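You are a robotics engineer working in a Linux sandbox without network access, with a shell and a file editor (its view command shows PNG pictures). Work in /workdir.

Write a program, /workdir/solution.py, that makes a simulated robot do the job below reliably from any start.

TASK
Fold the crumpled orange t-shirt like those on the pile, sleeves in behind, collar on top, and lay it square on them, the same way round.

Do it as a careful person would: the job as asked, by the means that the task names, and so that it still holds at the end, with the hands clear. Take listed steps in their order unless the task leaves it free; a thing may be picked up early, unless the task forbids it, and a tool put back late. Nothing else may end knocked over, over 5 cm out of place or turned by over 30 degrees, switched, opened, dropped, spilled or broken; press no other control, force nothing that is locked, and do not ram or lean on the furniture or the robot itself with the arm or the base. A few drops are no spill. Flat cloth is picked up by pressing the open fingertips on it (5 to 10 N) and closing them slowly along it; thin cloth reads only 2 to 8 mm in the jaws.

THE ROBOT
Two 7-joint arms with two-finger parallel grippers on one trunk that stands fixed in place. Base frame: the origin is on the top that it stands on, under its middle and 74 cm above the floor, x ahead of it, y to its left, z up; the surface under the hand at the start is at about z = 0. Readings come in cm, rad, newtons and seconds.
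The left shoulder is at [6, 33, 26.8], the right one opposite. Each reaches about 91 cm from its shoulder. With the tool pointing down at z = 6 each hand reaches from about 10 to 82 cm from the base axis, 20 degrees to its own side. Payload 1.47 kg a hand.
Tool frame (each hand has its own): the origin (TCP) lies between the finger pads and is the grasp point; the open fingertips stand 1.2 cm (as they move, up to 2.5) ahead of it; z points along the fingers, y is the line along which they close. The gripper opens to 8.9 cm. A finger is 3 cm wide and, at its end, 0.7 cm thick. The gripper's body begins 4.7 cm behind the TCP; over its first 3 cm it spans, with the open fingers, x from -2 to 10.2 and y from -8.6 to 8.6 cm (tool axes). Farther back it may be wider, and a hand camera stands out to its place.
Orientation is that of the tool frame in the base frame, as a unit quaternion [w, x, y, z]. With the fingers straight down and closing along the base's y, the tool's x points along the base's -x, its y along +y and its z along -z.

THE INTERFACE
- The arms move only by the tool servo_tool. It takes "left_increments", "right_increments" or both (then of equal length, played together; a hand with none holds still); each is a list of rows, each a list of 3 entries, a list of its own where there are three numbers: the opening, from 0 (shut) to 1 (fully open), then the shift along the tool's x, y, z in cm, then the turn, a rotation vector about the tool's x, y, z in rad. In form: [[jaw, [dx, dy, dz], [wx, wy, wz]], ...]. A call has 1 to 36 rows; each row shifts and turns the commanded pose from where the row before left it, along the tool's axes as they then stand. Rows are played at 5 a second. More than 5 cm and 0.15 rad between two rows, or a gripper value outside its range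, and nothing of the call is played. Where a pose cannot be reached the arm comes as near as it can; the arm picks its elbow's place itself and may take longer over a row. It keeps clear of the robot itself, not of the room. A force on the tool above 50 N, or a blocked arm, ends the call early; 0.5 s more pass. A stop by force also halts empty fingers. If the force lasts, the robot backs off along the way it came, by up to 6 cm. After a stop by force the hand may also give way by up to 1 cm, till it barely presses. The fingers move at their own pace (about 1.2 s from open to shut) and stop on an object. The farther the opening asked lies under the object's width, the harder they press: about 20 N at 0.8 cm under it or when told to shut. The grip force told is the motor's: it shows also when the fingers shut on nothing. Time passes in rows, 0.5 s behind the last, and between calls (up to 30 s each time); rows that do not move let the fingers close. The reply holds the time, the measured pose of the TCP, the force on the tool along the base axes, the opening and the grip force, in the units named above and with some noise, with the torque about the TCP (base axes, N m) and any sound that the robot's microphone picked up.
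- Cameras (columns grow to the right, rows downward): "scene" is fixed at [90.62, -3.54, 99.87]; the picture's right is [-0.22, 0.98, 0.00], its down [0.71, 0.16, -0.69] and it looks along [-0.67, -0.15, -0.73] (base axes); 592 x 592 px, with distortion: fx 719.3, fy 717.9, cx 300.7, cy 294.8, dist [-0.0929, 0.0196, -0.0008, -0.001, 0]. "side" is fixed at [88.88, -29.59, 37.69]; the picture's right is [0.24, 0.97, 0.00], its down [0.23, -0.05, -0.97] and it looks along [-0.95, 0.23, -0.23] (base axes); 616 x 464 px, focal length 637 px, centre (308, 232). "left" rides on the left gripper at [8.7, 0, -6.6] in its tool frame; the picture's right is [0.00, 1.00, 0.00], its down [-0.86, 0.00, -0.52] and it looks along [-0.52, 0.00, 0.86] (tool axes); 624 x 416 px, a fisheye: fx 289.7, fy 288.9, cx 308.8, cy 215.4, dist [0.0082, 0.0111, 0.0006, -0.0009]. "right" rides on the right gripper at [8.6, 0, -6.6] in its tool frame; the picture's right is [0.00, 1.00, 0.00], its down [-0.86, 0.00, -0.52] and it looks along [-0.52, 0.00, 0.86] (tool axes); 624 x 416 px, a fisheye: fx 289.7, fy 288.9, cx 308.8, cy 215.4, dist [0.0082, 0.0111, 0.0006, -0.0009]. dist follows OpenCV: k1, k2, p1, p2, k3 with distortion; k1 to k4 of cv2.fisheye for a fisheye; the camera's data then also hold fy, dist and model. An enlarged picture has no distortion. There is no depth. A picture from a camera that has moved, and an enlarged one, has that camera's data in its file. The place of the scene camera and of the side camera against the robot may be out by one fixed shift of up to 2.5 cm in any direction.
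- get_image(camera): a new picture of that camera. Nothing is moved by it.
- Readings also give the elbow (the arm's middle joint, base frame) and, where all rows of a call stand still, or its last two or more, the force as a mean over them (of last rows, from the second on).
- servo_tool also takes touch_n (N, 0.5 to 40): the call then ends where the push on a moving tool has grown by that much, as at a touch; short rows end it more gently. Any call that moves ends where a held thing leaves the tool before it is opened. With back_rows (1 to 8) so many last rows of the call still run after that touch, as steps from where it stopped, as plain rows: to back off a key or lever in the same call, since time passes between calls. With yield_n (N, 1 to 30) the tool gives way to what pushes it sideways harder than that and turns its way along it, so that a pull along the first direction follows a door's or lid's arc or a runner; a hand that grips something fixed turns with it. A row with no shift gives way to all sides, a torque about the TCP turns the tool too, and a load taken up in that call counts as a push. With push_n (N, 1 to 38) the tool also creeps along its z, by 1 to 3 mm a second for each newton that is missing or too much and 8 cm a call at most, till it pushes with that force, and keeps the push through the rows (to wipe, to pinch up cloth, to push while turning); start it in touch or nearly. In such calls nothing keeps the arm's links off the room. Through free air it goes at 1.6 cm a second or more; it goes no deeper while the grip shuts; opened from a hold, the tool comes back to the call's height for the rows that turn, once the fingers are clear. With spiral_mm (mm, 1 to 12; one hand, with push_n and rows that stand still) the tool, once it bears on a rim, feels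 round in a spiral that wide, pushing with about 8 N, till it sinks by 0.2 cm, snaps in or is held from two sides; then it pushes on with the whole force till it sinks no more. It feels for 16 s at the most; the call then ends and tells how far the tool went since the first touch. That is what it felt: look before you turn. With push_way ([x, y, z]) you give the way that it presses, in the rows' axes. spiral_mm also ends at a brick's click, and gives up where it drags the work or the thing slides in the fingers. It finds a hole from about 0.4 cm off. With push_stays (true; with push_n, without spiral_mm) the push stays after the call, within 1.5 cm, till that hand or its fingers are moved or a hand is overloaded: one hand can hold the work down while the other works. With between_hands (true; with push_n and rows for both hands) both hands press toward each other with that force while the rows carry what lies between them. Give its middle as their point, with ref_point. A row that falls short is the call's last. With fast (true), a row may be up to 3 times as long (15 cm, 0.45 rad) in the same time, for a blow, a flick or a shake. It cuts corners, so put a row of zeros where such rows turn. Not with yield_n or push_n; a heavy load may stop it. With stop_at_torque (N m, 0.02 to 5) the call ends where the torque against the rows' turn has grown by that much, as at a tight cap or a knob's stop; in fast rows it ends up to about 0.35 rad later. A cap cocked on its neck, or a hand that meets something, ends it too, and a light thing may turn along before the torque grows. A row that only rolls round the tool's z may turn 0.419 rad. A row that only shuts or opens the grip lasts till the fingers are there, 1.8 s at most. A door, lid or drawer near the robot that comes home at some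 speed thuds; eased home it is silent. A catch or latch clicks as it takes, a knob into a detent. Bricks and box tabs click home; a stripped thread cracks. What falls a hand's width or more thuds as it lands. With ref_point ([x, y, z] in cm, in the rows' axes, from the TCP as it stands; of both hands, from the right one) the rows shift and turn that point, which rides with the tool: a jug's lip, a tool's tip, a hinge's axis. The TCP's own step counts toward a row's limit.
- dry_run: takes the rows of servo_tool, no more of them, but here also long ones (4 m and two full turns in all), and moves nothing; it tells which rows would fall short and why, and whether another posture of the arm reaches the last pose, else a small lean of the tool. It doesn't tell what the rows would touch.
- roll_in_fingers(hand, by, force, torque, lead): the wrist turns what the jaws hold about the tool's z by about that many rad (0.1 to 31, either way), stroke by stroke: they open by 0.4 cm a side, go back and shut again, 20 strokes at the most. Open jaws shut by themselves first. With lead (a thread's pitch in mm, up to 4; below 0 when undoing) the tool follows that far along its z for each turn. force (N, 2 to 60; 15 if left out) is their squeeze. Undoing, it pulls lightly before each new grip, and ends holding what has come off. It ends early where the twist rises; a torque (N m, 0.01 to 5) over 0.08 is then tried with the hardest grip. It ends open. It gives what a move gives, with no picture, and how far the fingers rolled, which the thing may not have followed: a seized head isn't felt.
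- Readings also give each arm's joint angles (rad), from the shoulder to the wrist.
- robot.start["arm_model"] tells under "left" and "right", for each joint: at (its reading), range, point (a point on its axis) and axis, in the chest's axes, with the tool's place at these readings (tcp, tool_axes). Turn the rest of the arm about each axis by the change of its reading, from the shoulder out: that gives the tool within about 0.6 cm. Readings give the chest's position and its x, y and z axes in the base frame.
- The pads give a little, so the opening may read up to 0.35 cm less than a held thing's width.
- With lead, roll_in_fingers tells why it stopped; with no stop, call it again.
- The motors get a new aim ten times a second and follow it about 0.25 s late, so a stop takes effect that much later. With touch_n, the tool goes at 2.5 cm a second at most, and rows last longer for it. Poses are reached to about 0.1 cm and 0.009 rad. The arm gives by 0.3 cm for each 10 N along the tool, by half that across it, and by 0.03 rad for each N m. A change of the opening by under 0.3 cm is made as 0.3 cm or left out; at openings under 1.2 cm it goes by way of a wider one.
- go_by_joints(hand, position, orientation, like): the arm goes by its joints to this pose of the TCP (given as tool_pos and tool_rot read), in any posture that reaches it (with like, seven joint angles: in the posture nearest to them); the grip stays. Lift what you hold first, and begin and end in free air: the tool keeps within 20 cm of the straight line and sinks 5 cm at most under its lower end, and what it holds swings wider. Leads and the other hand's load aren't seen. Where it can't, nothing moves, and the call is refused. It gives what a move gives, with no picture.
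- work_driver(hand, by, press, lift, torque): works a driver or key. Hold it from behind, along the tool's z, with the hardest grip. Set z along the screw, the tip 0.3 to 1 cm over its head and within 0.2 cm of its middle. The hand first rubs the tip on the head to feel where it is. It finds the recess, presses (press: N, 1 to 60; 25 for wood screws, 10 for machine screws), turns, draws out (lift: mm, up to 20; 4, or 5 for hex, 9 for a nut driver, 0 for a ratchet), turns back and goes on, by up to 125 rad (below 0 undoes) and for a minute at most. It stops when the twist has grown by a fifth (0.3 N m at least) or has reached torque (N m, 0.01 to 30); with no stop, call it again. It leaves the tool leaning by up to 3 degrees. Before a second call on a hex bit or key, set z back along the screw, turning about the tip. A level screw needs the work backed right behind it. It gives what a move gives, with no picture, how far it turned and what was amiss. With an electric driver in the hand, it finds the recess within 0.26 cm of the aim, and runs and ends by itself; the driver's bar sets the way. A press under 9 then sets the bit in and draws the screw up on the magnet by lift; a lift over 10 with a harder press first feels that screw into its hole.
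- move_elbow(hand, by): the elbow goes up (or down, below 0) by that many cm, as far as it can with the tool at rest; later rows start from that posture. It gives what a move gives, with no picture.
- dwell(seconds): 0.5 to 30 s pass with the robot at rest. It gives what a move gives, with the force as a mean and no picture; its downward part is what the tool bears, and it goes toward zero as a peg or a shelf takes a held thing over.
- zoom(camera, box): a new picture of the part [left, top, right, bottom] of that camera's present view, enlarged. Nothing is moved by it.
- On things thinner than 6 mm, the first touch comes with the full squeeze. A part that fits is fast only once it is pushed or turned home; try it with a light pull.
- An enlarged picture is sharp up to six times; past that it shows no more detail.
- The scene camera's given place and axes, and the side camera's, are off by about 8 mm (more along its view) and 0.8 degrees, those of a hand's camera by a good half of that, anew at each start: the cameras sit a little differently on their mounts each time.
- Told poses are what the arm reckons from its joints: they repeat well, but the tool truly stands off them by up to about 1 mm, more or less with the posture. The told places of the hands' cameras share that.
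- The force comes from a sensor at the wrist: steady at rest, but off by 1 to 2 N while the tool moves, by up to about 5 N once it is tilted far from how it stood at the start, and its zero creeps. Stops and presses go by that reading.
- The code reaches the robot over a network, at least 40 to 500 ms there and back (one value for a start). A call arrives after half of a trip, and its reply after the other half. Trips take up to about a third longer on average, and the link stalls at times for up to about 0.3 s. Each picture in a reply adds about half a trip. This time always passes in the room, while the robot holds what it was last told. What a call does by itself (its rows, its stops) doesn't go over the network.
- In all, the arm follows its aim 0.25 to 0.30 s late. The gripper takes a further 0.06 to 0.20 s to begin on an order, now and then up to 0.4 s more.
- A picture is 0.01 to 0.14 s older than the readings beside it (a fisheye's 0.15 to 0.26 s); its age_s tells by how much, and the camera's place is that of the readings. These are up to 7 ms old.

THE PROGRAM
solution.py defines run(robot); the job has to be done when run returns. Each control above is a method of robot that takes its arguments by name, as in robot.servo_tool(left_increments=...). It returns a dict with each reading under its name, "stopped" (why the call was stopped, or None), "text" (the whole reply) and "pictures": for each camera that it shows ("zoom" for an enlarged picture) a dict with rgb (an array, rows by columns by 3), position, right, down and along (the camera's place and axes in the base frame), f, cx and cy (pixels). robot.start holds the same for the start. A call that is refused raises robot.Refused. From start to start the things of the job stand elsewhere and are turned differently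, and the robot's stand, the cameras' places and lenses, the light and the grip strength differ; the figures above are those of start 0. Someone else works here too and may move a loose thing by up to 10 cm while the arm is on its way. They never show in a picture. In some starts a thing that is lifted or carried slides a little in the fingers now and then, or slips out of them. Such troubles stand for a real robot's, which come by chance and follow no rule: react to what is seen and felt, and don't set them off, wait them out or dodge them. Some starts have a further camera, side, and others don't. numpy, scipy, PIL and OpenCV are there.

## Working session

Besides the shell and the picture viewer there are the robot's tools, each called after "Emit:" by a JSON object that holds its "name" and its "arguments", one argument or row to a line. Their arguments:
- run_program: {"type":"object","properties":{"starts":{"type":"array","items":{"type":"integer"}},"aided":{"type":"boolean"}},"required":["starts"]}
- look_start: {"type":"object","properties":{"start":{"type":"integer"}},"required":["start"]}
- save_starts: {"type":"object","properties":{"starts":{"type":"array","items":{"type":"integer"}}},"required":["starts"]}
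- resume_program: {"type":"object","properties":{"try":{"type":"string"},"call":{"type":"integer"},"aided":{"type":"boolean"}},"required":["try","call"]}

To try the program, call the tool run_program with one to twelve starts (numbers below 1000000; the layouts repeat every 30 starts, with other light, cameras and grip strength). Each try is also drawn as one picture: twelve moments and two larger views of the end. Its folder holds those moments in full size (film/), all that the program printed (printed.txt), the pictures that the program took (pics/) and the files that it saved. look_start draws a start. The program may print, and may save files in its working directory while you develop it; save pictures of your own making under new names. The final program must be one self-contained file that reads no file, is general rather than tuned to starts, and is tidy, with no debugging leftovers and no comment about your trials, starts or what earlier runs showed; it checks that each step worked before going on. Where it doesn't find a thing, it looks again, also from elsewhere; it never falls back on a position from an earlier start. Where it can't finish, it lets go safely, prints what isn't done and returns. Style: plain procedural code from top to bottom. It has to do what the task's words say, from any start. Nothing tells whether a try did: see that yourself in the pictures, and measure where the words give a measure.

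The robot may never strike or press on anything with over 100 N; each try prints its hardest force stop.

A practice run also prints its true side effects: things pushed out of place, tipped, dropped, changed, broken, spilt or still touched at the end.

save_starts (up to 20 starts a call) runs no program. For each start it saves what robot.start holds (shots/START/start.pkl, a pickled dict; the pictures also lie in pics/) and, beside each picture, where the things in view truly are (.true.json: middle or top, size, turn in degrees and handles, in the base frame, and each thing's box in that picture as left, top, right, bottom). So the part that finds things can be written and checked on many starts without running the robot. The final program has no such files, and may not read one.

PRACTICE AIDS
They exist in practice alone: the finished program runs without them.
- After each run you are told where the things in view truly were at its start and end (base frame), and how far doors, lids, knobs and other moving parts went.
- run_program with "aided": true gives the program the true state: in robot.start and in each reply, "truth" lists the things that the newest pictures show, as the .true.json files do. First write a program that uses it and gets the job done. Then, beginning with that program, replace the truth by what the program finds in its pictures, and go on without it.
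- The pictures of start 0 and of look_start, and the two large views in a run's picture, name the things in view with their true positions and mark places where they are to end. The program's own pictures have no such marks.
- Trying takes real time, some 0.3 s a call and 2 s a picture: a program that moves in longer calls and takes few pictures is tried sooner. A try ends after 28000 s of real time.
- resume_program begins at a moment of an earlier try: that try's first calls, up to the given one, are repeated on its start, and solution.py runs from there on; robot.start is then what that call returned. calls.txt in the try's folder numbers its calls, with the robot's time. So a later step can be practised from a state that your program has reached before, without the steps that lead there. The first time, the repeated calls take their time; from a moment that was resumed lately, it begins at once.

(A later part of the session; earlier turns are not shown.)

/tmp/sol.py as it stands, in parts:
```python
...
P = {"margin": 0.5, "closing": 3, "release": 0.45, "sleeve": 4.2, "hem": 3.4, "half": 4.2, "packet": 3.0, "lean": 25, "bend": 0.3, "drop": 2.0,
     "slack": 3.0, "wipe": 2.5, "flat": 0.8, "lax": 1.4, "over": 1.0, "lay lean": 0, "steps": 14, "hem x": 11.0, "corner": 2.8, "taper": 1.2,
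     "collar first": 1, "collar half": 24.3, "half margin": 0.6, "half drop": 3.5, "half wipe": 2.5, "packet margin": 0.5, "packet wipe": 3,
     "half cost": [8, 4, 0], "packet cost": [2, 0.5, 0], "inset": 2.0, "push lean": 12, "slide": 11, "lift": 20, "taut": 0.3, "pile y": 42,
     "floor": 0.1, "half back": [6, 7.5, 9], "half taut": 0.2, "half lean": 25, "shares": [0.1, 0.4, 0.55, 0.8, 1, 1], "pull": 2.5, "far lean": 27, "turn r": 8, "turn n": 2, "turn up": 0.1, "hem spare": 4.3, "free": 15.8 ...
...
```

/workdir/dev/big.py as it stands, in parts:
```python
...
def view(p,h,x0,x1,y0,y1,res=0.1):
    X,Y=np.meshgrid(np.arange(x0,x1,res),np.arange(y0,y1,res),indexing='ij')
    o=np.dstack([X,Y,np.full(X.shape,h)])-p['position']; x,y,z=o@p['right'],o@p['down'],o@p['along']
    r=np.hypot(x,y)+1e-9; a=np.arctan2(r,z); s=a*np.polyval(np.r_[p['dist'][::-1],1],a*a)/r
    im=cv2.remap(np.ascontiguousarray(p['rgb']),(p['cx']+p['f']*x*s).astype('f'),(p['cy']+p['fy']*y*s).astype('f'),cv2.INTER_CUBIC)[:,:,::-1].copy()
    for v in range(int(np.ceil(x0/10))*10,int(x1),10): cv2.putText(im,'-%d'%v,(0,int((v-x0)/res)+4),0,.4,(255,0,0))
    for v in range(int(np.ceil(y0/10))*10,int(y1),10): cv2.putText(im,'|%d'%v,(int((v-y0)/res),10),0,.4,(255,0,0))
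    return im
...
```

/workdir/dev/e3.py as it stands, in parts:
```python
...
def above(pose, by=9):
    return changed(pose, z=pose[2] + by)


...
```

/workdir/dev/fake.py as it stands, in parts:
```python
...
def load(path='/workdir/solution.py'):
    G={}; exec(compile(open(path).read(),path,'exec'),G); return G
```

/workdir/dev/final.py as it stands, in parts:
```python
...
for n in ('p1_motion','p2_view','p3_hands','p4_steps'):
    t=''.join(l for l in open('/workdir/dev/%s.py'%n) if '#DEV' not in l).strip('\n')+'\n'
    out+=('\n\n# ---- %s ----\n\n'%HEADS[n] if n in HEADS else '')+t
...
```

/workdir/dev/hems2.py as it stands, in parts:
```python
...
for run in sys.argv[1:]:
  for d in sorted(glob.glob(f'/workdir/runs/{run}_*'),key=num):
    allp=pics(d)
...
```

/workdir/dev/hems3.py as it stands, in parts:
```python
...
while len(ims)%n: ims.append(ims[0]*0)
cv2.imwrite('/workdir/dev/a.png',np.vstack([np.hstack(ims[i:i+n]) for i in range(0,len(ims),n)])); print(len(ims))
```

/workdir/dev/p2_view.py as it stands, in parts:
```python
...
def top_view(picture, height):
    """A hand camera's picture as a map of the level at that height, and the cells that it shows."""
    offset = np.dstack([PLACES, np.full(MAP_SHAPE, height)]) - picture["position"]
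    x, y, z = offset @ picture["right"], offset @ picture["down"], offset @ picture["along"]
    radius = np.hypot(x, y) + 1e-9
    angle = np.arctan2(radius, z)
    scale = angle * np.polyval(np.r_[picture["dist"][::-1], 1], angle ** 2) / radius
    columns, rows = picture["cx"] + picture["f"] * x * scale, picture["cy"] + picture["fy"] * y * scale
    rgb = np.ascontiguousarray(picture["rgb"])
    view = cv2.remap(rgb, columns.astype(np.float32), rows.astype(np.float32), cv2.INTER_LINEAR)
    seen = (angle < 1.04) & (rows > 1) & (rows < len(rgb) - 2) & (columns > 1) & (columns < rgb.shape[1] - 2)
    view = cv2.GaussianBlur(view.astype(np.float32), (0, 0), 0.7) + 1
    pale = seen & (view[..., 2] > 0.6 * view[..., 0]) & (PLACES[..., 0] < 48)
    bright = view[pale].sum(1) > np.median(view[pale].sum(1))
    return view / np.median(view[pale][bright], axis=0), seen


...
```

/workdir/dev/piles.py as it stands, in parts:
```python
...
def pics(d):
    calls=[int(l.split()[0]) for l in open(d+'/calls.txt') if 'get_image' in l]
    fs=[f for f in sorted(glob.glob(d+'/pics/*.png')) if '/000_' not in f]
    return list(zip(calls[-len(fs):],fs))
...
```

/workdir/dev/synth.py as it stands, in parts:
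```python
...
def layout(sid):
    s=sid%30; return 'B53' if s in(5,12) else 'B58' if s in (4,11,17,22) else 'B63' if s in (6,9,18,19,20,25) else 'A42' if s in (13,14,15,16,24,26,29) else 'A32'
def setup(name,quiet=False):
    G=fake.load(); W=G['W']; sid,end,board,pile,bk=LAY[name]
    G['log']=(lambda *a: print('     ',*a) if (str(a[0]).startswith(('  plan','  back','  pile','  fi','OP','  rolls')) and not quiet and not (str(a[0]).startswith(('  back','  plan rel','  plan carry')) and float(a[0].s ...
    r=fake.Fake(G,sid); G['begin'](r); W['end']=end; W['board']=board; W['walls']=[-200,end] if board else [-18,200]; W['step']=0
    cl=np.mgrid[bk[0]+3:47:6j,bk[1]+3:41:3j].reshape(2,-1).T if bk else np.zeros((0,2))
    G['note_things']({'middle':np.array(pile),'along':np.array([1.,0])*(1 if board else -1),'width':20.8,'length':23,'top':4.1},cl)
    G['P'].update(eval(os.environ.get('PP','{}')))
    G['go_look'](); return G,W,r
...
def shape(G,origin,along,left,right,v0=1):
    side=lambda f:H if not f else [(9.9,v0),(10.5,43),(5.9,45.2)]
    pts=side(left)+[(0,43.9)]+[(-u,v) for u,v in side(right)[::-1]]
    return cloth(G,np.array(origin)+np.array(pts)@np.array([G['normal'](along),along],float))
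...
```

```bash
cd /workdir; export OMP_NUM_THREADS=1 OPENBLAS_NUM_THREADS=1; sed -i "s/G\['P'\].update(/G.setdefault('P',{}).update(/" dev/synth.py; (timeout 200 python3 dev/whole.py a B53 > /tmp/w1.txt 2>&1 &); timeout 200 python3 dev/whole.py a A42 B63 > /tmp/w2.txt 2>&1; sleep 3; tail -n 22 /tmp/w1.txt /tmp/w2.txt | cut -c1-200; cmp solution.py dev/final_045.py
```

```text
==> /tmp/w1.txt <==

==> /tmp/w2.txt <==
A42
  look 0 open t 4 miss 0.0 [30.7 42.1]
  look 1 open t 23 miss 0.0 [30.7 42.1]
  look 2 open t 41 miss 0.0 [30.7 42.1]
  look 3 one side t 57 miss 0.1 [30.7 42.1]
  look 4 both sides t 75 miss 0.0 [30.7 42.1]
  look 5 halved t 91 miss 0.0 [30.7 42.1]
  look 6 on pile t 113 miss 0.0 [30.7 42.1]
The shirt lies folded on the pile.
  cpu 5 [30.7 42.1]
B63
  look 0 open t 8 miss 0.0 [ 14.3 -57.1]
  look 1 open t 27 miss 0.0 [ 14.3 -57.1]
  look 2 open t 46 miss 0.0 [ 14.3 -57.1]
  look 3 one side t 61 miss 0.0 [ 14.3 -57.1]
  look 4 both sides t 76 miss 0.0 [ 14.3 -57.1]
  look 5 halved t 95 miss 0.0 [ 14.3 -57.1]
  look 6 on pile t 151 miss 0.0 [ 35. -33.]
The shirt lies folded on the pile.
  cpu 9 [ 14.3 -57.1]
```

Emit:
{"name": "run_program", "arguments": {
  "starts": [60,61,62,63,64,65,66,67,69,73,74,75],
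  "aided": false
}}

```text
start 60: the program ran to its end; ended at 307 s after 139 calls; force stops 0; side effects: none; picture: runs/045_start60/film.png
truly, at the start (base frame, cm): orange t-shirt middle [22.5, -9.4, 2.6], its own corners (two of the hem, then the upper outer ends) [[28.0, -7.0, 0.6], [25.4, -11.7, 0.2], [21.5, -6.1, 0.1], [22.9, -24.0, 0.7]], the middle of its top edge [18.6, -13.3, 0.2], 21% lying open; folded orange t-shirt middle [30.7, 32.1, 3.1], turned 91.0 degrees
truly, at the end (base frame, cm): orange t-shirt middle [30.6, 31.4, 5.9], its own corners (two of the hem, then the upper outer ends) [[18.8, 26.0, 5.7], [23.3, 35.1, 7.1], [24.8, 31.0, 6.7], [29.3, 26.8, 5.0]], the middle of its top edge [19.2, 28.9, 4.8], 25% lying open
The shirt lies folded on the pile.

start 61: the program ran to its end; ended at 597 s after 268 calls; force stops 0; side effects: none; picture: runs/045_start61/film.png
truly, at the start (base frame, cm): orange t-shirt middle [22.2, -9.4, 2.6], its own corners (two of the hem, then the upper outer ends) [[27.3, -6.3, 0.6], [25.4, -11.3, 0.2], [20.8, -6.2, 0.1], [24.5, -23.8, 0.7]], the middle of its top edge [18.8, -13.8, 0.2], 20% lying open; folded orange t-shirt middle [30.7, 32.1, 3.1], turned 91.0 degrees; folded orange t-shirt middle [31.0, 31.7, 1.0], turned 89.0 degrees
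truly, at the end (base frame, cm): orange t-shirt middle [32.7, 32.2, 5.8], its own corners (two of the hem, then the upper outer ends) [[23.6, 30.9, 4.3], [21.8, 39.2, 5.7], [32.0, 27.9, 6.1], [29.1, 33.0, 5.9]], the middle of its top edge [21.1, 33.0, 4.3], 26% lying open
The shirt lies folded on the pile.

start 62: the program ran to its end; ended at 693 s after 280 calls; force stops 0; side effects: none; picture: runs/045_start62/film.png
truly, at the start (base frame, cm): orange t-shirt middle [29.8, -11.2, 2.6], its own corners (two of the hem, then the upper outer ends) [[35.6, -10.0, 0.6], [32.2, -14.1, 0.2], [29.5, -7.8, 0.1], [27.2, -25.6, 0.7]], the middle of its top edge [25.1, -14.3, 0.2], 20% lying open; folded orange t-shirt middle [30.7, 32.1, 3.1], turned 91.0 degrees; folded orange t-shirt middle [31.0, 31.7, 1.0], turned 89.0 degrees
truly, at the end (base frame, cm): orange t-shirt middle [30.6, 32.7, 5.8], its own corners (two of the hem, then the upper outer ends) [[23.2, 24.3, 4.9], [23.0, 40.0, 5.5], [24.9, 36.8, 5.8], [29.6, 26.3, 6.7]], the middle of its top edge [18.1, 33.7, 3.2], 28% lying open
The shirt lies folded on the pile.

start 63: the program ran to its end; ended at 330 s after 143 calls; force stops 0; side effects: none; picture: runs/045_start63/film.png
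truly, at the start (base frame, cm): orange t-shirt middle [26.0, -6.7, 2.6], its own corners (two of the hem, then the upper outer ends) [[31.2, -3.6, 0.6], [29.2, -8.6, 0.2], [24.6, -3.5, 0.1], [28.2, -21.1, 0.7]], the middle of its top edge [22.6, -11.0, 0.2], 20% lying open
truly, at the end (base frame, cm): orange t-shirt middle [31.4, 31.8, 5.8], its own corners (two of the hem, then the upper outer ends) [[22.8, 28.6, 6.8], [21.0, 37.3, 5.0], [24.8, 33.3, 6.7], [30.8, 27.8, 5.1]], the middle of its top edge [20.0, 29.6, 4.3], 27% lying open
The shirt lies folded on the pile.

start 64: the program ran to its end; ended at 582 s after 266 calls; force stops 0; side effects: none; picture: runs/045_start64/film.png
truly, at the start (base frame, cm): orange t-shirt middle [13.3, -12.3, 2.6], its own corners (two of the hem, then the upper outer ends) [[7.3, -12.1, 0.6], [11.7, -9.0, 0.2], [12.8, -15.8, 0.1], [19.2, 1.0, 0.7]], the middle of its top edge [18.5, -10.5, 0.2], 20% lying open; folded orange t-shirt middle [9.3, -52.1, 3.1], turned -89.0 degrees
truly, at the end (base frame, cm): orange t-shirt middle [8.0, -51.2, 5.7], its own corners (two of the hem, then the upper outer ends) [[14.2, -40.2, 3.7], [16.3, -59.0, 6.8], [11.2, -57.5, 5.4], [9.4, -46.3, 4.9]], the middle of its top edge [18.7, -48.8, 4.9], 26% lying open
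The shirt lies folded on the pile.

start 65: the program ran to its end; ended at 1432 s after 553 calls; force stops 0; side effects: rs pile was pushed out of place; picture: runs/045_start65/film.png
truly, at the start (base frame, cm): orange t-shirt middle [15.2, -11.1, 2.6], its own corners (two of the hem, then the upper outer ends) [[9.2, -11.9, 0.6], [13.0, -8.1, 0.2], [15.3, -14.6, 0.1], [18.7, 3.1, 0.7]], the middle of its top edge [20.0, -8.4, 0.2], 21% lying open
truly, at the end (base frame, cm): orange t-shirt middle [29.8, -8.4, 1.4], its own corners (two of the hem, then the upper outer ends) [[46.8, 3.5, 0.2], [15.7, 2.7, 0.1], [10.9, -10.4, 0.9], [47.2, -11.0, 0.1]], the middle of its top edge [28.3, -5.5, 0.4], 43% lying open
Not done: the shirt is not folded and on the pile.

start 66: the program ran to its end; ended at 1513 s after 555 calls; force stops 0; side effects: none; picture: runs/045_start66/film.png
truly, at the start (base frame, cm): orange t-shirt middle [23.0, -13.1, 2.6], its own corners (two of the hem, then the upper outer ends) [[17.8, -15.9, 0.6], [19.9, -11.0, 0.2], [24.3, -16.3, 0.1], [21.5, 1.5, 0.7]], the middle of its top edge [26.6, -8.8, 0.2], 20% lying open; folded orange t-shirt middle [14.2, -57.1, 3.1], turned -89.0 degrees; folded orange t-shirt middle [13.9, -56.7, 1.0], turned -91.0 degrees
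truly, at the end (base frame, cm): orange t-shirt middle [33.7, -2.3, 0.5], its own corners (two of the hem, then the upper outer ends) [[53.0, 13.7, 1.3], [53.6, -18.8, 1.6], [22.2, -27.3, 0.8], [20.6, 22.0, 1.1]], the middle of its top edge [11.3, -3.2, 0.4], 86% lying open
Not done: the shirt is not folded and on the pile.

start 67: the program ran to its end; ended at 274 s after 123 calls; force stops 0; side effects: none; picture: runs/045_start67/film.png
truly, at the start (base frame, cm): orange t-shirt middle [19.5, -8.8, 2.6], its own corners (two of the hem, then the upper outer ends) [[25.3, -7.3, 0.6], [22.1, -11.6, 0.2], [19.0, -5.4, 0.1], [17.7, -23.3, 0.7]], the middle of its top edge [15.1, -12.1, 0.2], 20% lying open; folded orange t-shirt middle [30.7, 32.1, 3.1], turned 91.0 degrees; folded orange t-shirt middle [31.0, 31.7, 1.0], turned 89.0 degrees
truly, at the end (base frame, cm): orange t-shirt middle [30.5, 32.2, 5.7], its own corners (two of the hem, then the upper outer ends) [[21.9, 27.7, 4.3], [22.2, 37.0, 4.3], [27.0, 32.4, 5.3], [25.6, 34.1, 5.9]], the middle of its top edge [17.5, 33.1, 2.9], 28% lying open
The shirt lies folded on the pile.

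start 69: the program ran to its end; ended at 464 s after 212 calls; force stops 0; side effects: none; picture: runs/045_start69/film.png
truly, at the start (base frame, cm): orange t-shirt middle [25.0, -15.3, 2.6], its own corners (two of the hem, then the upper outer ends) [[19.7, -18.3, 0.6], [21.8, -13.3, 0.2], [26.3, -18.6, 0.1], [23.1, -0.9, 0.7]], the middle of its top edge [28.5, -11.1, 0.2], 21% lying open; folded orange t-shirt middle [14.2, -57.1, 3.1], turned -89.0 degrees; folded orange t-shirt middle [13.9, -56.7, 1.0], turned -91.0 degrees
truly, at the end (base frame, cm): orange t-shirt middle [13.0, -58.2, 5.9], its own corners (two of the hem, then the upper outer ends) [[24.3, -54.1, 6.0], [21.5, -63.6, 4.8], [16.9, -63.1, 6.7], [19.0, -59.1, 6.1]], the middle of its top edge [23.8, -58.5, 4.7], 25% lying open
The shirt lies folded on the pile.

start 73: the program ran to its end; ended at 256 s after 125 calls; force stops 0; side effects: none; picture: runs/045_start73/film.png
truly, at the start (base frame, cm): orange t-shirt middle [19.2, -3.0, 2.6], its own corners (two of the hem, then the upper outer ends) [[24.8, -0.9, 0.6], [21.9, -5.5, 0.2], [18.3, 0.4, 0.1], [18.6, -17.6, 0.7]], the middle of its top edge [15.0, -6.6, 0.2], 20% lying open; folded orange t-shirt middle [30.7, 42.1, 3.1], turned 91.0 degrees; folded orange t-shirt middle [31.0, 41.7, 1.0], turned 89.0 degrees
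truly, at the end (base frame, cm): orange t-shirt middle [31.4, 41.8, 5.9], its own corners (two of the hem, then the upper outer ends) [[23.3, 39.4, 4.5], [21.7, 45.2, 4.7], [28.1, 37.2, 7.2], [26.1, 43.8, 5.7]], the middle of its top edge [18.4, 42.2, 4.0], 26% lying open
The shirt lies folded on the pile.

start 74: the program ran to its end; ended at 299 s after 148 calls; force stops 0; side effects: none; picture: runs/045_start74/film.png
truly, at the start (base frame, cm): orange t-shirt middle [20.5, 0.4, 2.6], its own corners (two of the hem, then the upper outer ends) [[26.4, 1.4, 0.6], [22.8, -2.6, 0.2], [20.3, 3.9, 0.1], [17.5, -13.9, 0.7]], the middle of its top edge [15.8, -2.5, 0.2], 20% lying open; folded orange t-shirt middle [30.7, 42.1, 3.1], turned 91.0 degrees; folded orange t-shirt middle [31.0, 41.7, 1.0], turned 89.0 degrees
truly, at the end (base frame, cm): orange t-shirt middle [30.8, 42.3, 5.8], its own corners (two of the hem, then the upper outer ends) [[20.7, 38.1, 5.0], [22.0, 47.4, 5.7], [24.2, 42.8, 6.9], [27.4, 43.7, 4.9]], the middle of its top edge [18.7, 41.7, 4.1], 26% lying open
The shirt lies folded on the pile.

start 75: the program ran to its end; ended at 318 s after 150 calls; force stops 0; side effects: none; picture: runs/045_start75/film.png
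truly, at the start (base frame, cm): orange t-shirt middle [18.7, 1.5, 2.6], its own corners (two of the hem, then the upper outer ends) [[23.3, 5.4, 0.6], [22.2, 0.1, 0.2], [16.8, 4.4, 0.1], [23.2, -12.4, 0.7]], the middle of its top edge [16.0, -3.3, 0.2], 20% lying open; folded orange t-shirt middle [30.7, 42.1, 3.1], turned 91.0 degrees; folded orange t-shirt middle [31.0, 41.7, 1.0], turned 89.0 degrees
truly, at the end (base frame, cm): orange t-shirt middle [31.2, 41.6, 5.9], its own corners (two of the hem, then the upper outer ends) [[23.1, 38.1, 6.0], [20.7, 45.1, 6.2], [29.6, 45.0, 5.2], [28.4, 37.1, 6.8]], the middle of its top edge [20.0, 43.2, 4.3], 26% lying open
The shirt lies folded on the pile.
```

```bash
cd /workdir; cat > dev/last.py <<'E'
"""last.py RUN: the last pictures of the pile in each try, seen from above."""
import sys,glob,cv2,numpy as np,os
sys.path.insert(0,'/workdir/dev'); from big import view; from cam import load; from piles import pics,num; import synth
S=0.11; ims=[]
for d in sorted(glob.glob('/workdir/runs/'+sys.argv[1]+'_*'),key=num):
    if sys.argv[2:] and str(num(d)) not in sys.argv[2:]: continue
    pile=np.array(synth.LAY[synth.layout(num(d))][3])
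    for k,f in pics(d)[-2:]:
        im=view(load(f),6,pile[0]-17,pile[0]+17,pile[1]-17,pile[1]+17,S)
        px=lambda p:(int((p[1]-pile[1]+17)/S),int((p[0]-pile[0]+17)/S))
        cv2.rectangle(im,px(pile-[11.3,10.2]),px(pile+[11.3,10.2]),(255,0,0),1)
        cv2.putText(im,'%d'%num(d),(5,25),0,.6,(255,0,0),2); ims.append(im)
n=6
while len(ims)%n: ims.append(ims[0]*0)
cv2.imwrite('/workdir/dev/a.png',np.vstack([np.hstack([j[:ims[0].shape[0]-1,:ims[0].shape[1]-1] for j in ims[i:i+n]]) for i in range(0,len(ims),n)]))
E
python3 dev/last.py 045; for s in 60 61 62 63 64 65 66 67 69 73 74 75; do echo $s $(stat -c %y runs/045_start$s/calls.txt | cut -c12-19) $(wc -l < runs/045_start$s/calls.txt); done; ls runs/045_start65 runs/045_start65/pics | head -20; head -30 runs/045_start65/calls.txt | cut -c1-200
```

```text
60 00:00:00 139
61 00:00:00 268
62 00:00:00 280
63 00:00:00 143
64 00:00:00 266
65 00:00:00 553
66 00:00:00 555
67 00:00:00 123
69 00:00:00 212
73 00:00:00 125
74 00:00:00 148
75 00:00:00 150
runs/045_start65:
calls.txt
film
film.png
pics
printed.txt
solution.py

runs/045_start65/pics:
000_left.json
000_left.png
000_right.json
000_right.png
000_scene.json
000_scene.png
000_side.json
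000_side.png
007_left.json
007_left.png
008_right.json
1 2.1 s servo_tool
2 6.1 s servo_tool
3 9.0 s servo_tool
4 11.7 s go_by_joints
5 11.9 s get_image
6 12.2 s get_image
7 15.6 s servo_tool
8 16.8 s dwell
9 17.0 s get_image
10 19.1 s servo_tool
11 20.2 s dwell
12 20.4 s get_image
13 23.2 s servo_tool
14 25.3 s go_by_joints
15 25.5 s get_image
16 25.8 s get_image
17 31.4 s servo_tool
18 32.8 s servo_tool
19 34.1 s servo_tool
20 41.8 s servo_tool
21 45.7 s servo_tool
22 50.3 s servo_tool
23 53.1 s servo_tool
24 56.4 s servo_tool
25 56.6 s get_image
26 56.9 s get_image
27 60.1 s servo_tool
28 61.5 s servo_tool
29 62.9 s servo_tool
30 66.4 s servo_tool
```

View /workdir/dev/a.png

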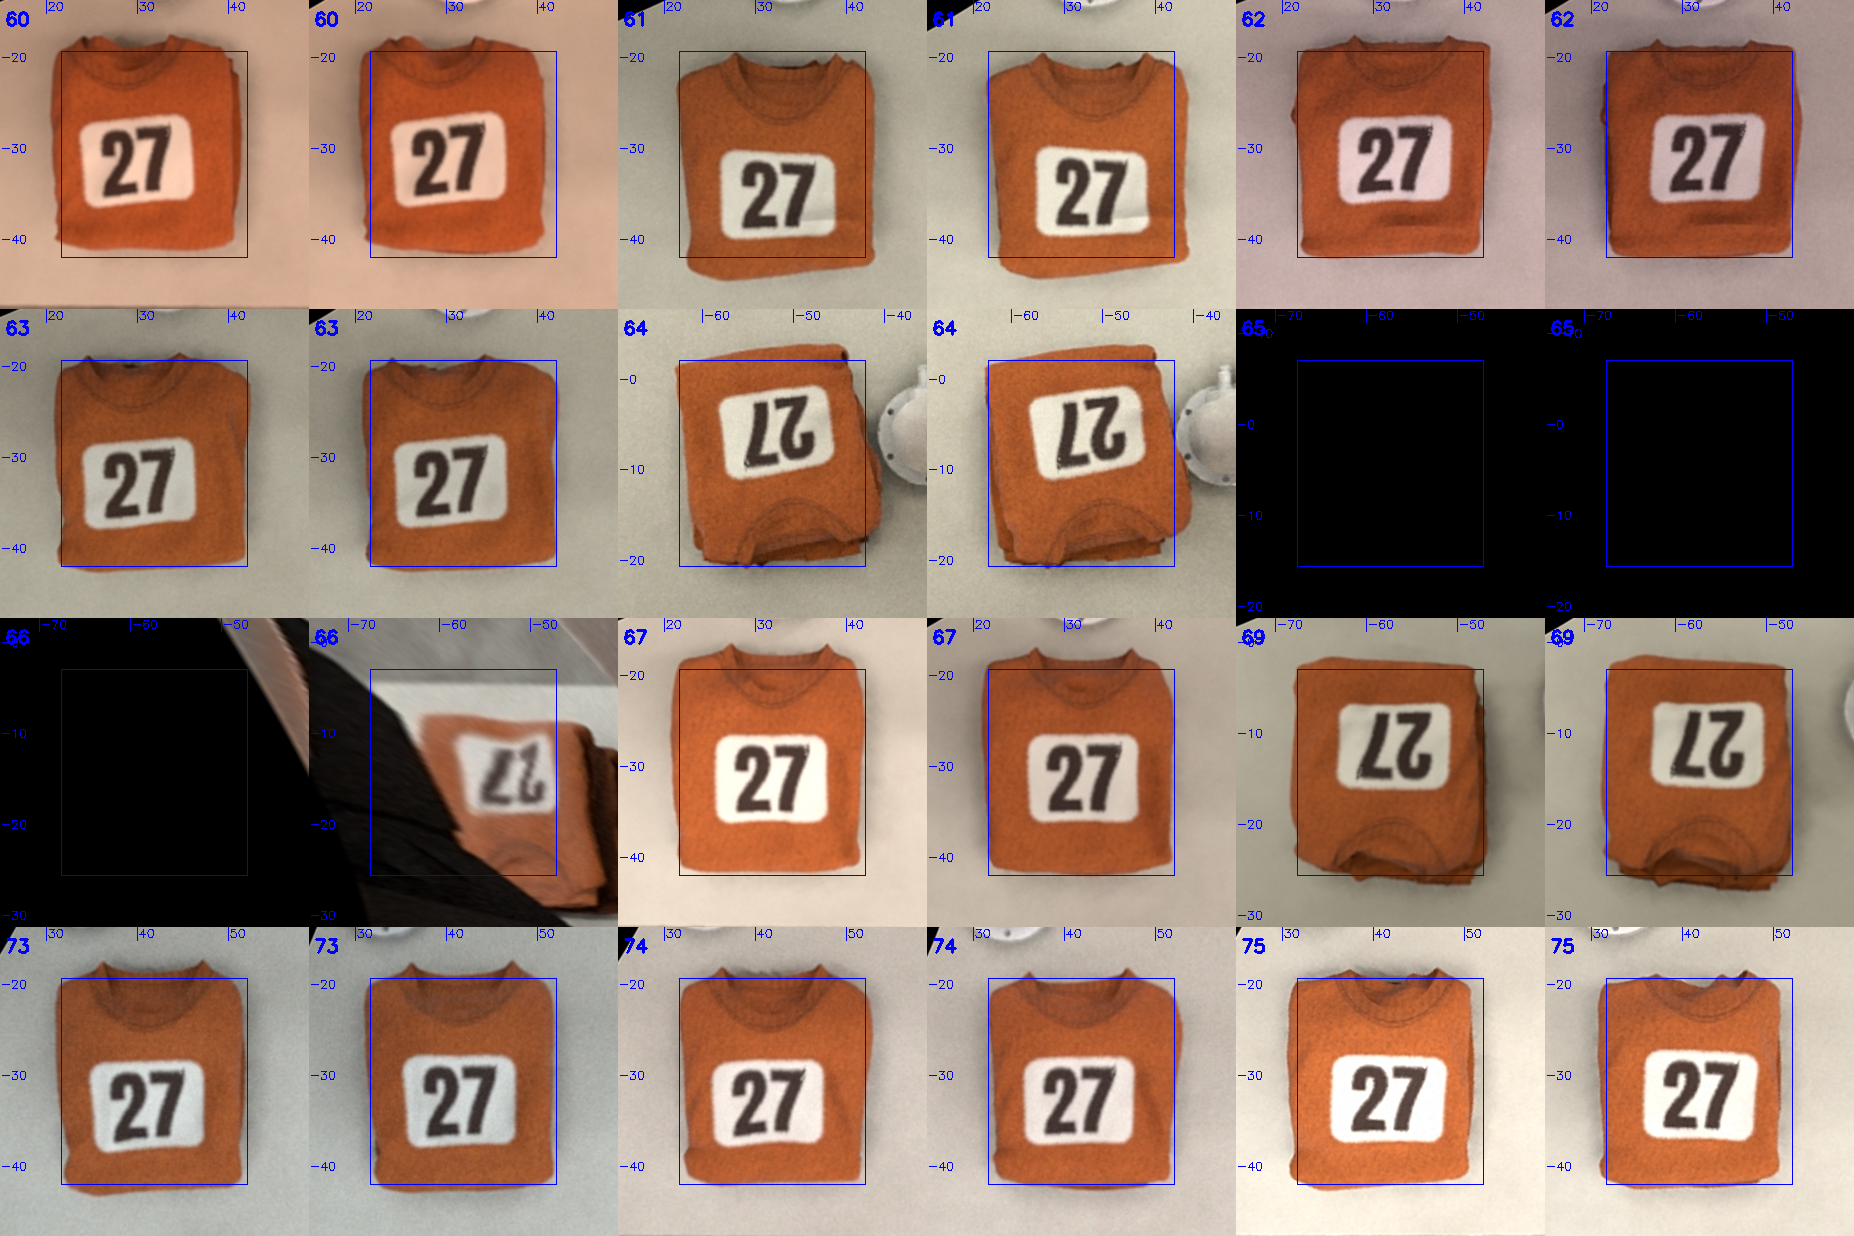

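```bash
cd /workdir; cat > dev/seq.py <<'E'
"""seq.py DIR: every look of a try, from above."""
import sys,glob,cv2,numpy as np,os
sys.path.insert(0,'/workdir/dev'); from big import view; from cam import load; from piles import pics,num
d=sys.argv[1]; P=pics(d); ims=[]; i=0
while i<len(P)-1:
    (k,f),(k2,f2)=P[i],P[i+1]; a=load(f)
    if 'left' in f and 'right' in f2 and k2==k+1:
        if a['position'][2]>40 and abs(a['position'][1]-15)<3:
            im=(view(a,0.5,0,64,-36,36,0.33).astype(int)+view(load(f2),0.5,0,64,-36,36,0.33))//2
            im=cv2.resize(im.astype(np.uint8),(218,194))
        else: i+=2; continue
    else:
        c=(a['position']+a['along']*(6-a['position'][2])/a['along'][2])[:2]; b=load(f2); c=(c+(b['position']+b['along']*(6-b['position'][2])/b['along'][2])[:2])/2
        im=cv2.resize(view(a,6,c[0]-22,c[0]+22,c[1]-25,c[1]+25,0.22),(218,194))
    cv2.putText(im,str(k),(70,190),0,.6,(255,0,0),2); ims.append(im); i+=2
n=9
while len(ims)%n: ims.append(ims[0]*0)
cv2.imwrite(sys.argv[2],np.vstack([np.hstack(ims[i:i+n]) for i in range(0,len(ims),n)]))
E
export OMP_NUM_THREADS=1 OPENBLAS_NUM_THREADS=1; python3 dev/seq.py runs/045_start65 dev/a.png & python3 dev/seq.py runs/045_start66 dev/b.png; wait
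```

```text
(no output)
```

View /workdir/dev/a.png

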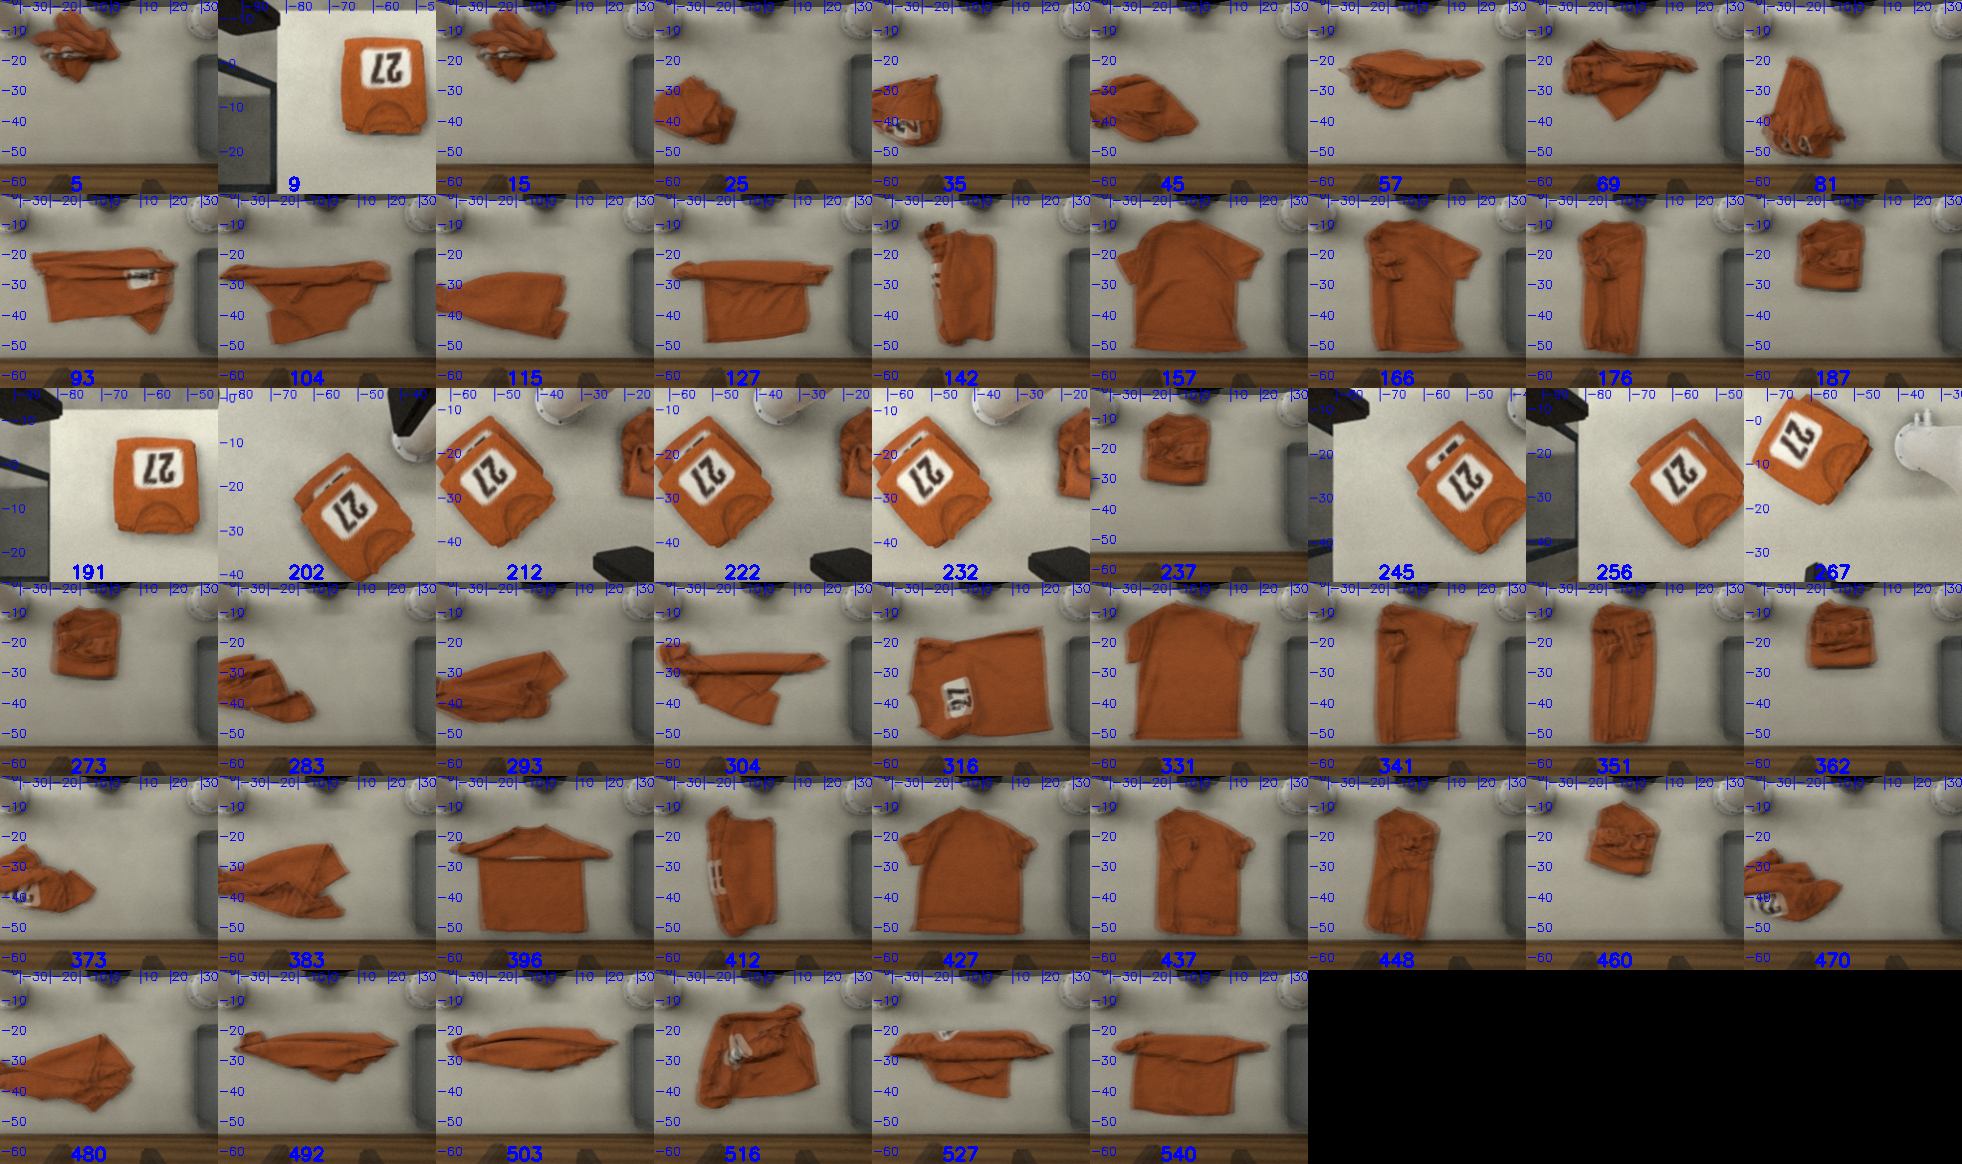

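View /workdir/dev/b.png

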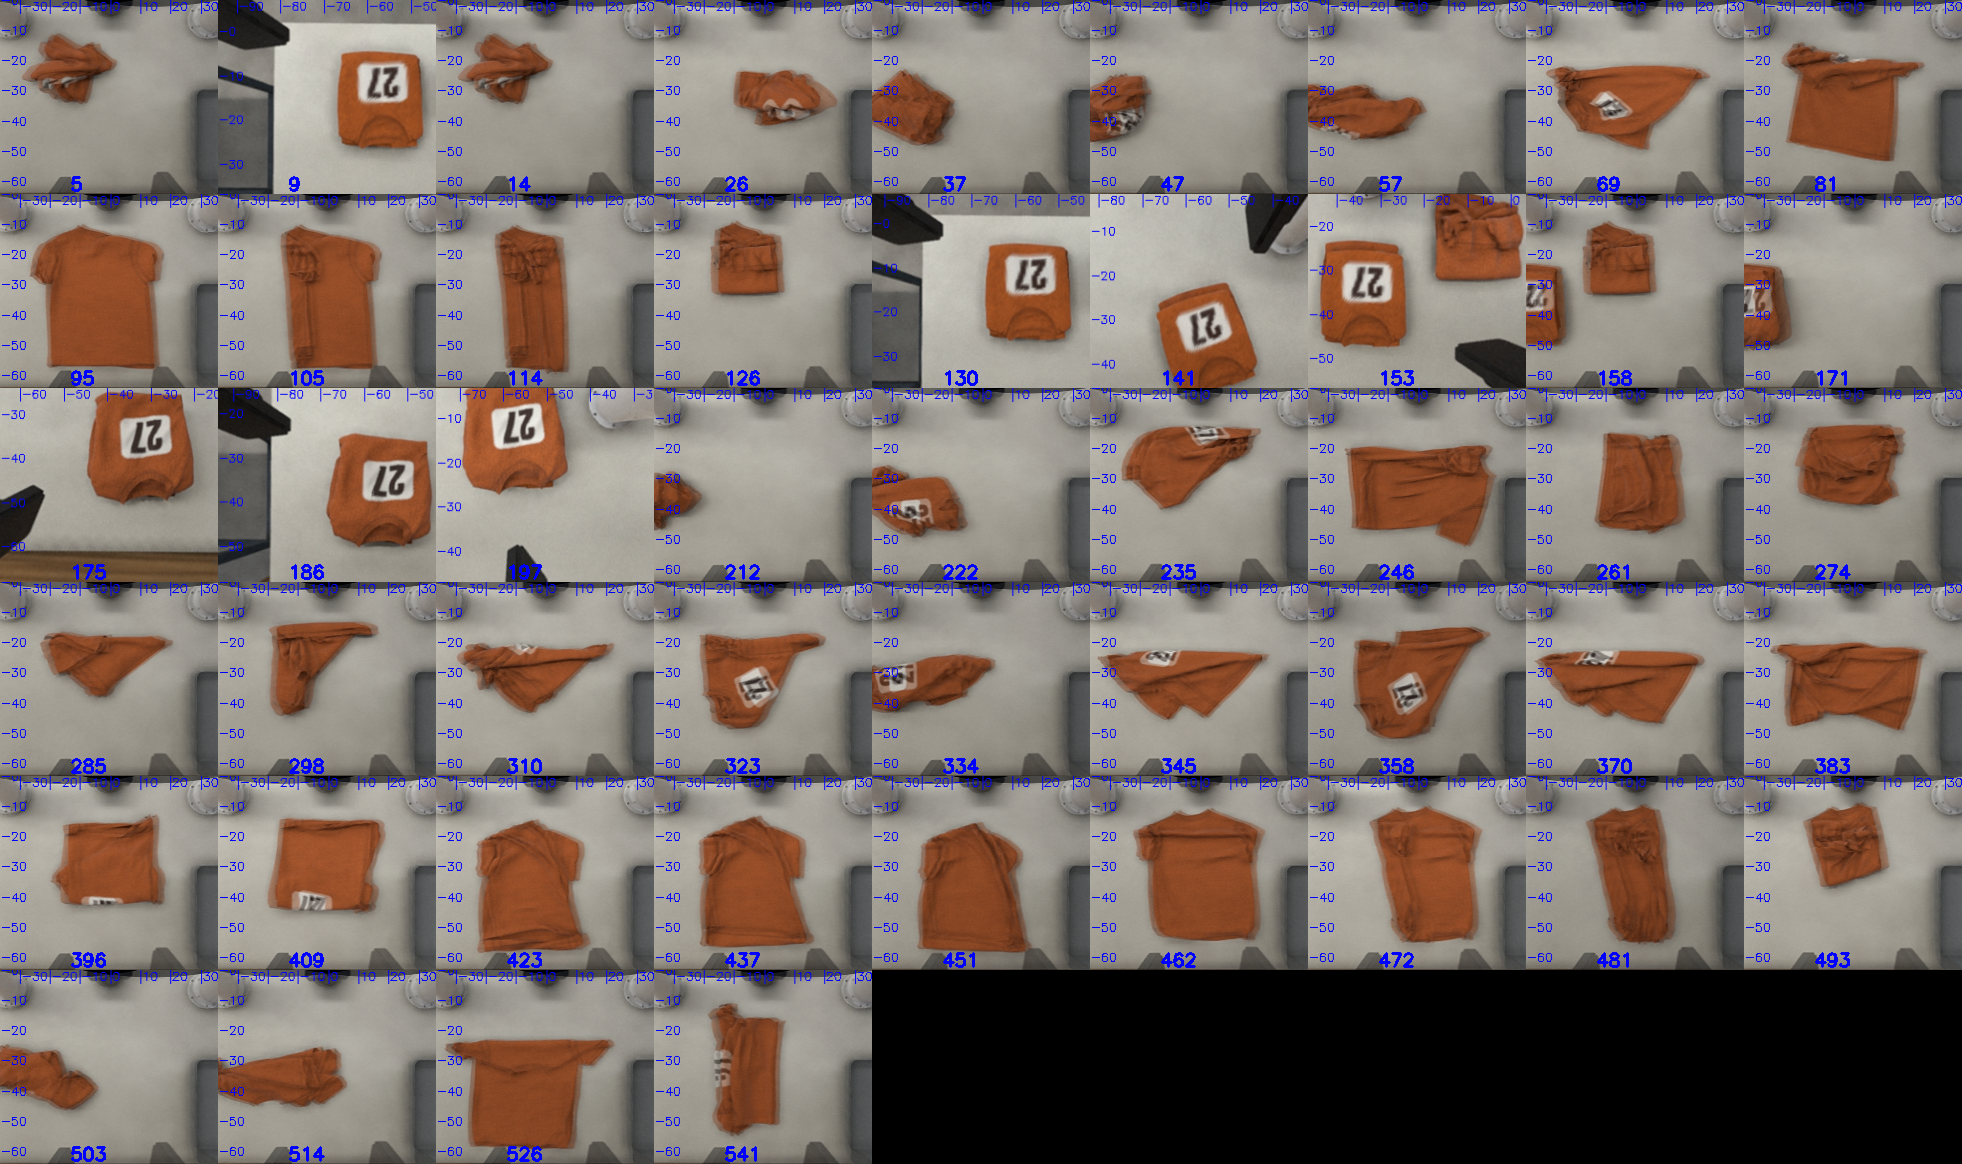

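```bash
cd /workdir; cat > dev/slides.py <<'E'
import sys,glob,cv2,numpy as np,os
sys.path.insert(0,'/workdir/dev'); from big import view; from cam import load; from piles import pics,num; import synth
rows=[]; n=12
for d in sorted(glob.glob('/workdir/runs/04[345]_*')):
    if synth.layout(num(d))[0]!='B': continue
    P=pics(d); ims=[]; i=3
    while i<len(P)-1:
        (k,f),(k2,f2)=P[i],P[i+1]
        if not('left' in f and 'right' in f2 and k2==k+1) and 'right' in f and 'right' in f2 and k>20:
            a=load(f); b=load(f2); c=sum((p['position']+p['along']*(6-p['position'][2])/p['along'][2])[:2] for p in (a,b))/2
            im=cv2.resize(view(a,4,c[0]-18,c[0]+24,c[1]-21,c[1]+21,0.26),(160,160))
            cv2.putText(im,'%s/%d/%d'%(d.split('/')[-1][1:3],num(d),k),(30,156),0,.5,(255,0,0),2); ims.append(im); i+=2
        else: i+=1 if not ('left' in f and 'right' in f2 and k2==k+1) else 2
    rows+=ims[:6]+[ims[0]*0]*(6-len(ims[:6])) if ims else []
while len(rows)%n: rows.append(rows[0]*0)
cv2.imwrite('/workdir/dev/a.png',np.vstack([np.hstack(rows[i:i+n]) for i in range(0,len(rows),n)]))
E
export OMP_NUM_THREADS=1 OPENBLAS_NUM_THREADS=1; python3 dev/slides.py; grep -A8 "plan slide" runs/044_start42/log.txt | cut -c1-170 | head -24
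```

```text
[289.0 2655]   plan slide 3.6 it0 bend 0.0  [-12. -57.   0. 180. -12.   0.   1.]
[292.5 2659]     l [36.0, 15.0, 43.5, -0.0, 15.9, 0.1] g8.88 F[-0.2, 0.2, 0.2] q[0.44, -0.1, -0.0, 1.45, 0.13, 2.04, -2.66] r [-12.3, -57.6, 14.3, 180.0, -12.2, 0.0] g7.8
[293.4 2661]     r [-12.0, -57.4, 6.3, 180.0, -12.0, -0.3] g7.89 F[0.9, 0.2, 0.2] q[-0.97, -0.83, -1.38, 2.62, -0.77, 1.05, -1.7]
[297.3 2665]     r [-12.2, -57.6, -0.6, 180.1, -11.8, 0.2] g7.92 F[0.0, 0.2, 1.2] q[-0.76, -0.77, -1.71, 2.64, -0.93, 0.82, -1.66]
[297.3 2665]     !! stopped in row 17 (right hand): the force on the tool changed by as much as was asked; the commanded pose now lies on the row's line, as far along as 
[303.0 2675]     r [16.1, -57.5, -0.1, 180.1, -11.8, 0.3] g7.89 F[0.3, 0.0, 0.4] q[-0.25, -0.48, -1.4, 2.98, -0.83, 0.37, -0.84]
[304.4 2677]     r [14.0, -57.6, 13.0, 179.9, -12.1, 0.6] g7.89 F[0.7, 0.1, 0.2] q[-0.6, -1.05, -0.86, 2.87, -0.6, 1.09, -0.88]
[304.4 2677]   pile look 5.0 it0 bend 0.0  [ 24. -62.  37. 180. -16.   0.   1.]
[306.5 2683]     l [36.0, 15.0, 43.5, -0.1, 15.9, 0.1] g8.88 F[-0.2, 0.1, 0.3] q[0.44, -0.1, -0.0, 1.45, 0.13, 2.04, -2.66] r [23.6, -61.9, 36.8, 180.3, -16.1, -0.6] g8.8
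--
[309.6 2691]   plan slide 4.5 it0 bend 0.0  [ 30. -71.   0.  90.  -0. -12.   1.]
[312.2 2695]     l [36.0, 15.0, 43.5, -0.1, 15.9, 0.1] g8.88 F[-0.2, 0.2, 0.0] q[0.44, -0.1, -0.0, 1.45, 0.13, 2.04, -2.66] r [30.1, -70.6, 14.3, 89.8, 0.2, -12.1] g7.89 
[313.2 2697]     r [30.2, -70.6, 6.4, 89.9, -0.3, -11.8] g7.89 F[0.9, -0.1, 0.0] q[-0.51, 0.31, -0.56, 2.1, 0.32, 0.98, 0.3]
[317.0 2702]     r [30.0, -70.5, -0.5, 89.9, -0.1, -12.1] g7.89 F[1.0, 0.3, 1.1] q[-0.56, 0.47, -0.5, 2.12, 0.44, 0.84, 0.2]
[317.0 2702]     !! stopped in row 16 (right hand): the force on the tool changed by as much as was asked; the commanded pose now lies on the row's line, as far along as 
[322.4 2716]     r [30.3, -45.1, 0.2, 90.1, -0.6, -11.7] g8.31 F[0.7, -3.6, 7.3] q[-0.2, -0.11, -0.37, 2.85, 0.28, 0.51, 0.75]
[323.3 2718]     r [30.1, -46.9, 5.4, 90.1, 0.1, -11.8] g8.01 F[-0.1, 0.4, -0.4] q[-0.29, -0.28, -0.37, 2.79, 0.09, 0.74, 0.86]
[323.3 2718]     !! stopped in row 3 (right hand): the held thing left the tool; the commanded pose is now the measured one
[324.2 2719]     r [30.2, -47.1, 13.1, 90.2, -0.6, -11.7] g8.01 F[0.6, 0.1, -0.5] q[-0.34, -0.49, -0.32, 2.69, 0.03, 1.03, 0.94]
--
[333.4 2753]   plan slide 2.4 it1 bend 1.0  [ 29. -19.   0. 270.   0.  14.   1.]
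[345.2 2765]     l [36.0, 15.0, 43.5, -0.1, 15.9, 0.1] g8.88 F[0.0, 0.2, 0.1] q[0.44, -0.1, -0.0, 1.45, 0.13, 2.04, -2.66] r [28.4, -19.2, 14.3, 269.8, 3.7, 16.5] g7.89 F
[346.1 2767]     r [28.6, -19.3, 6.3, 269.8, 0.6, 13.7] g7.89 F[0.7, -0.2, -0.1] q[0.47, -0.32, 0.22, 2.8, -0.15, 0.83, -0.78]
[349.9 2771]     r [28.9, -19.3, -0.5, 270.3, -0.1, 13.7] g7.89 F[0.6, 0.0, 1.9] q[0.4, -0.06, 0.26, 2.83, -0.34, 0.55, -0.62]
```

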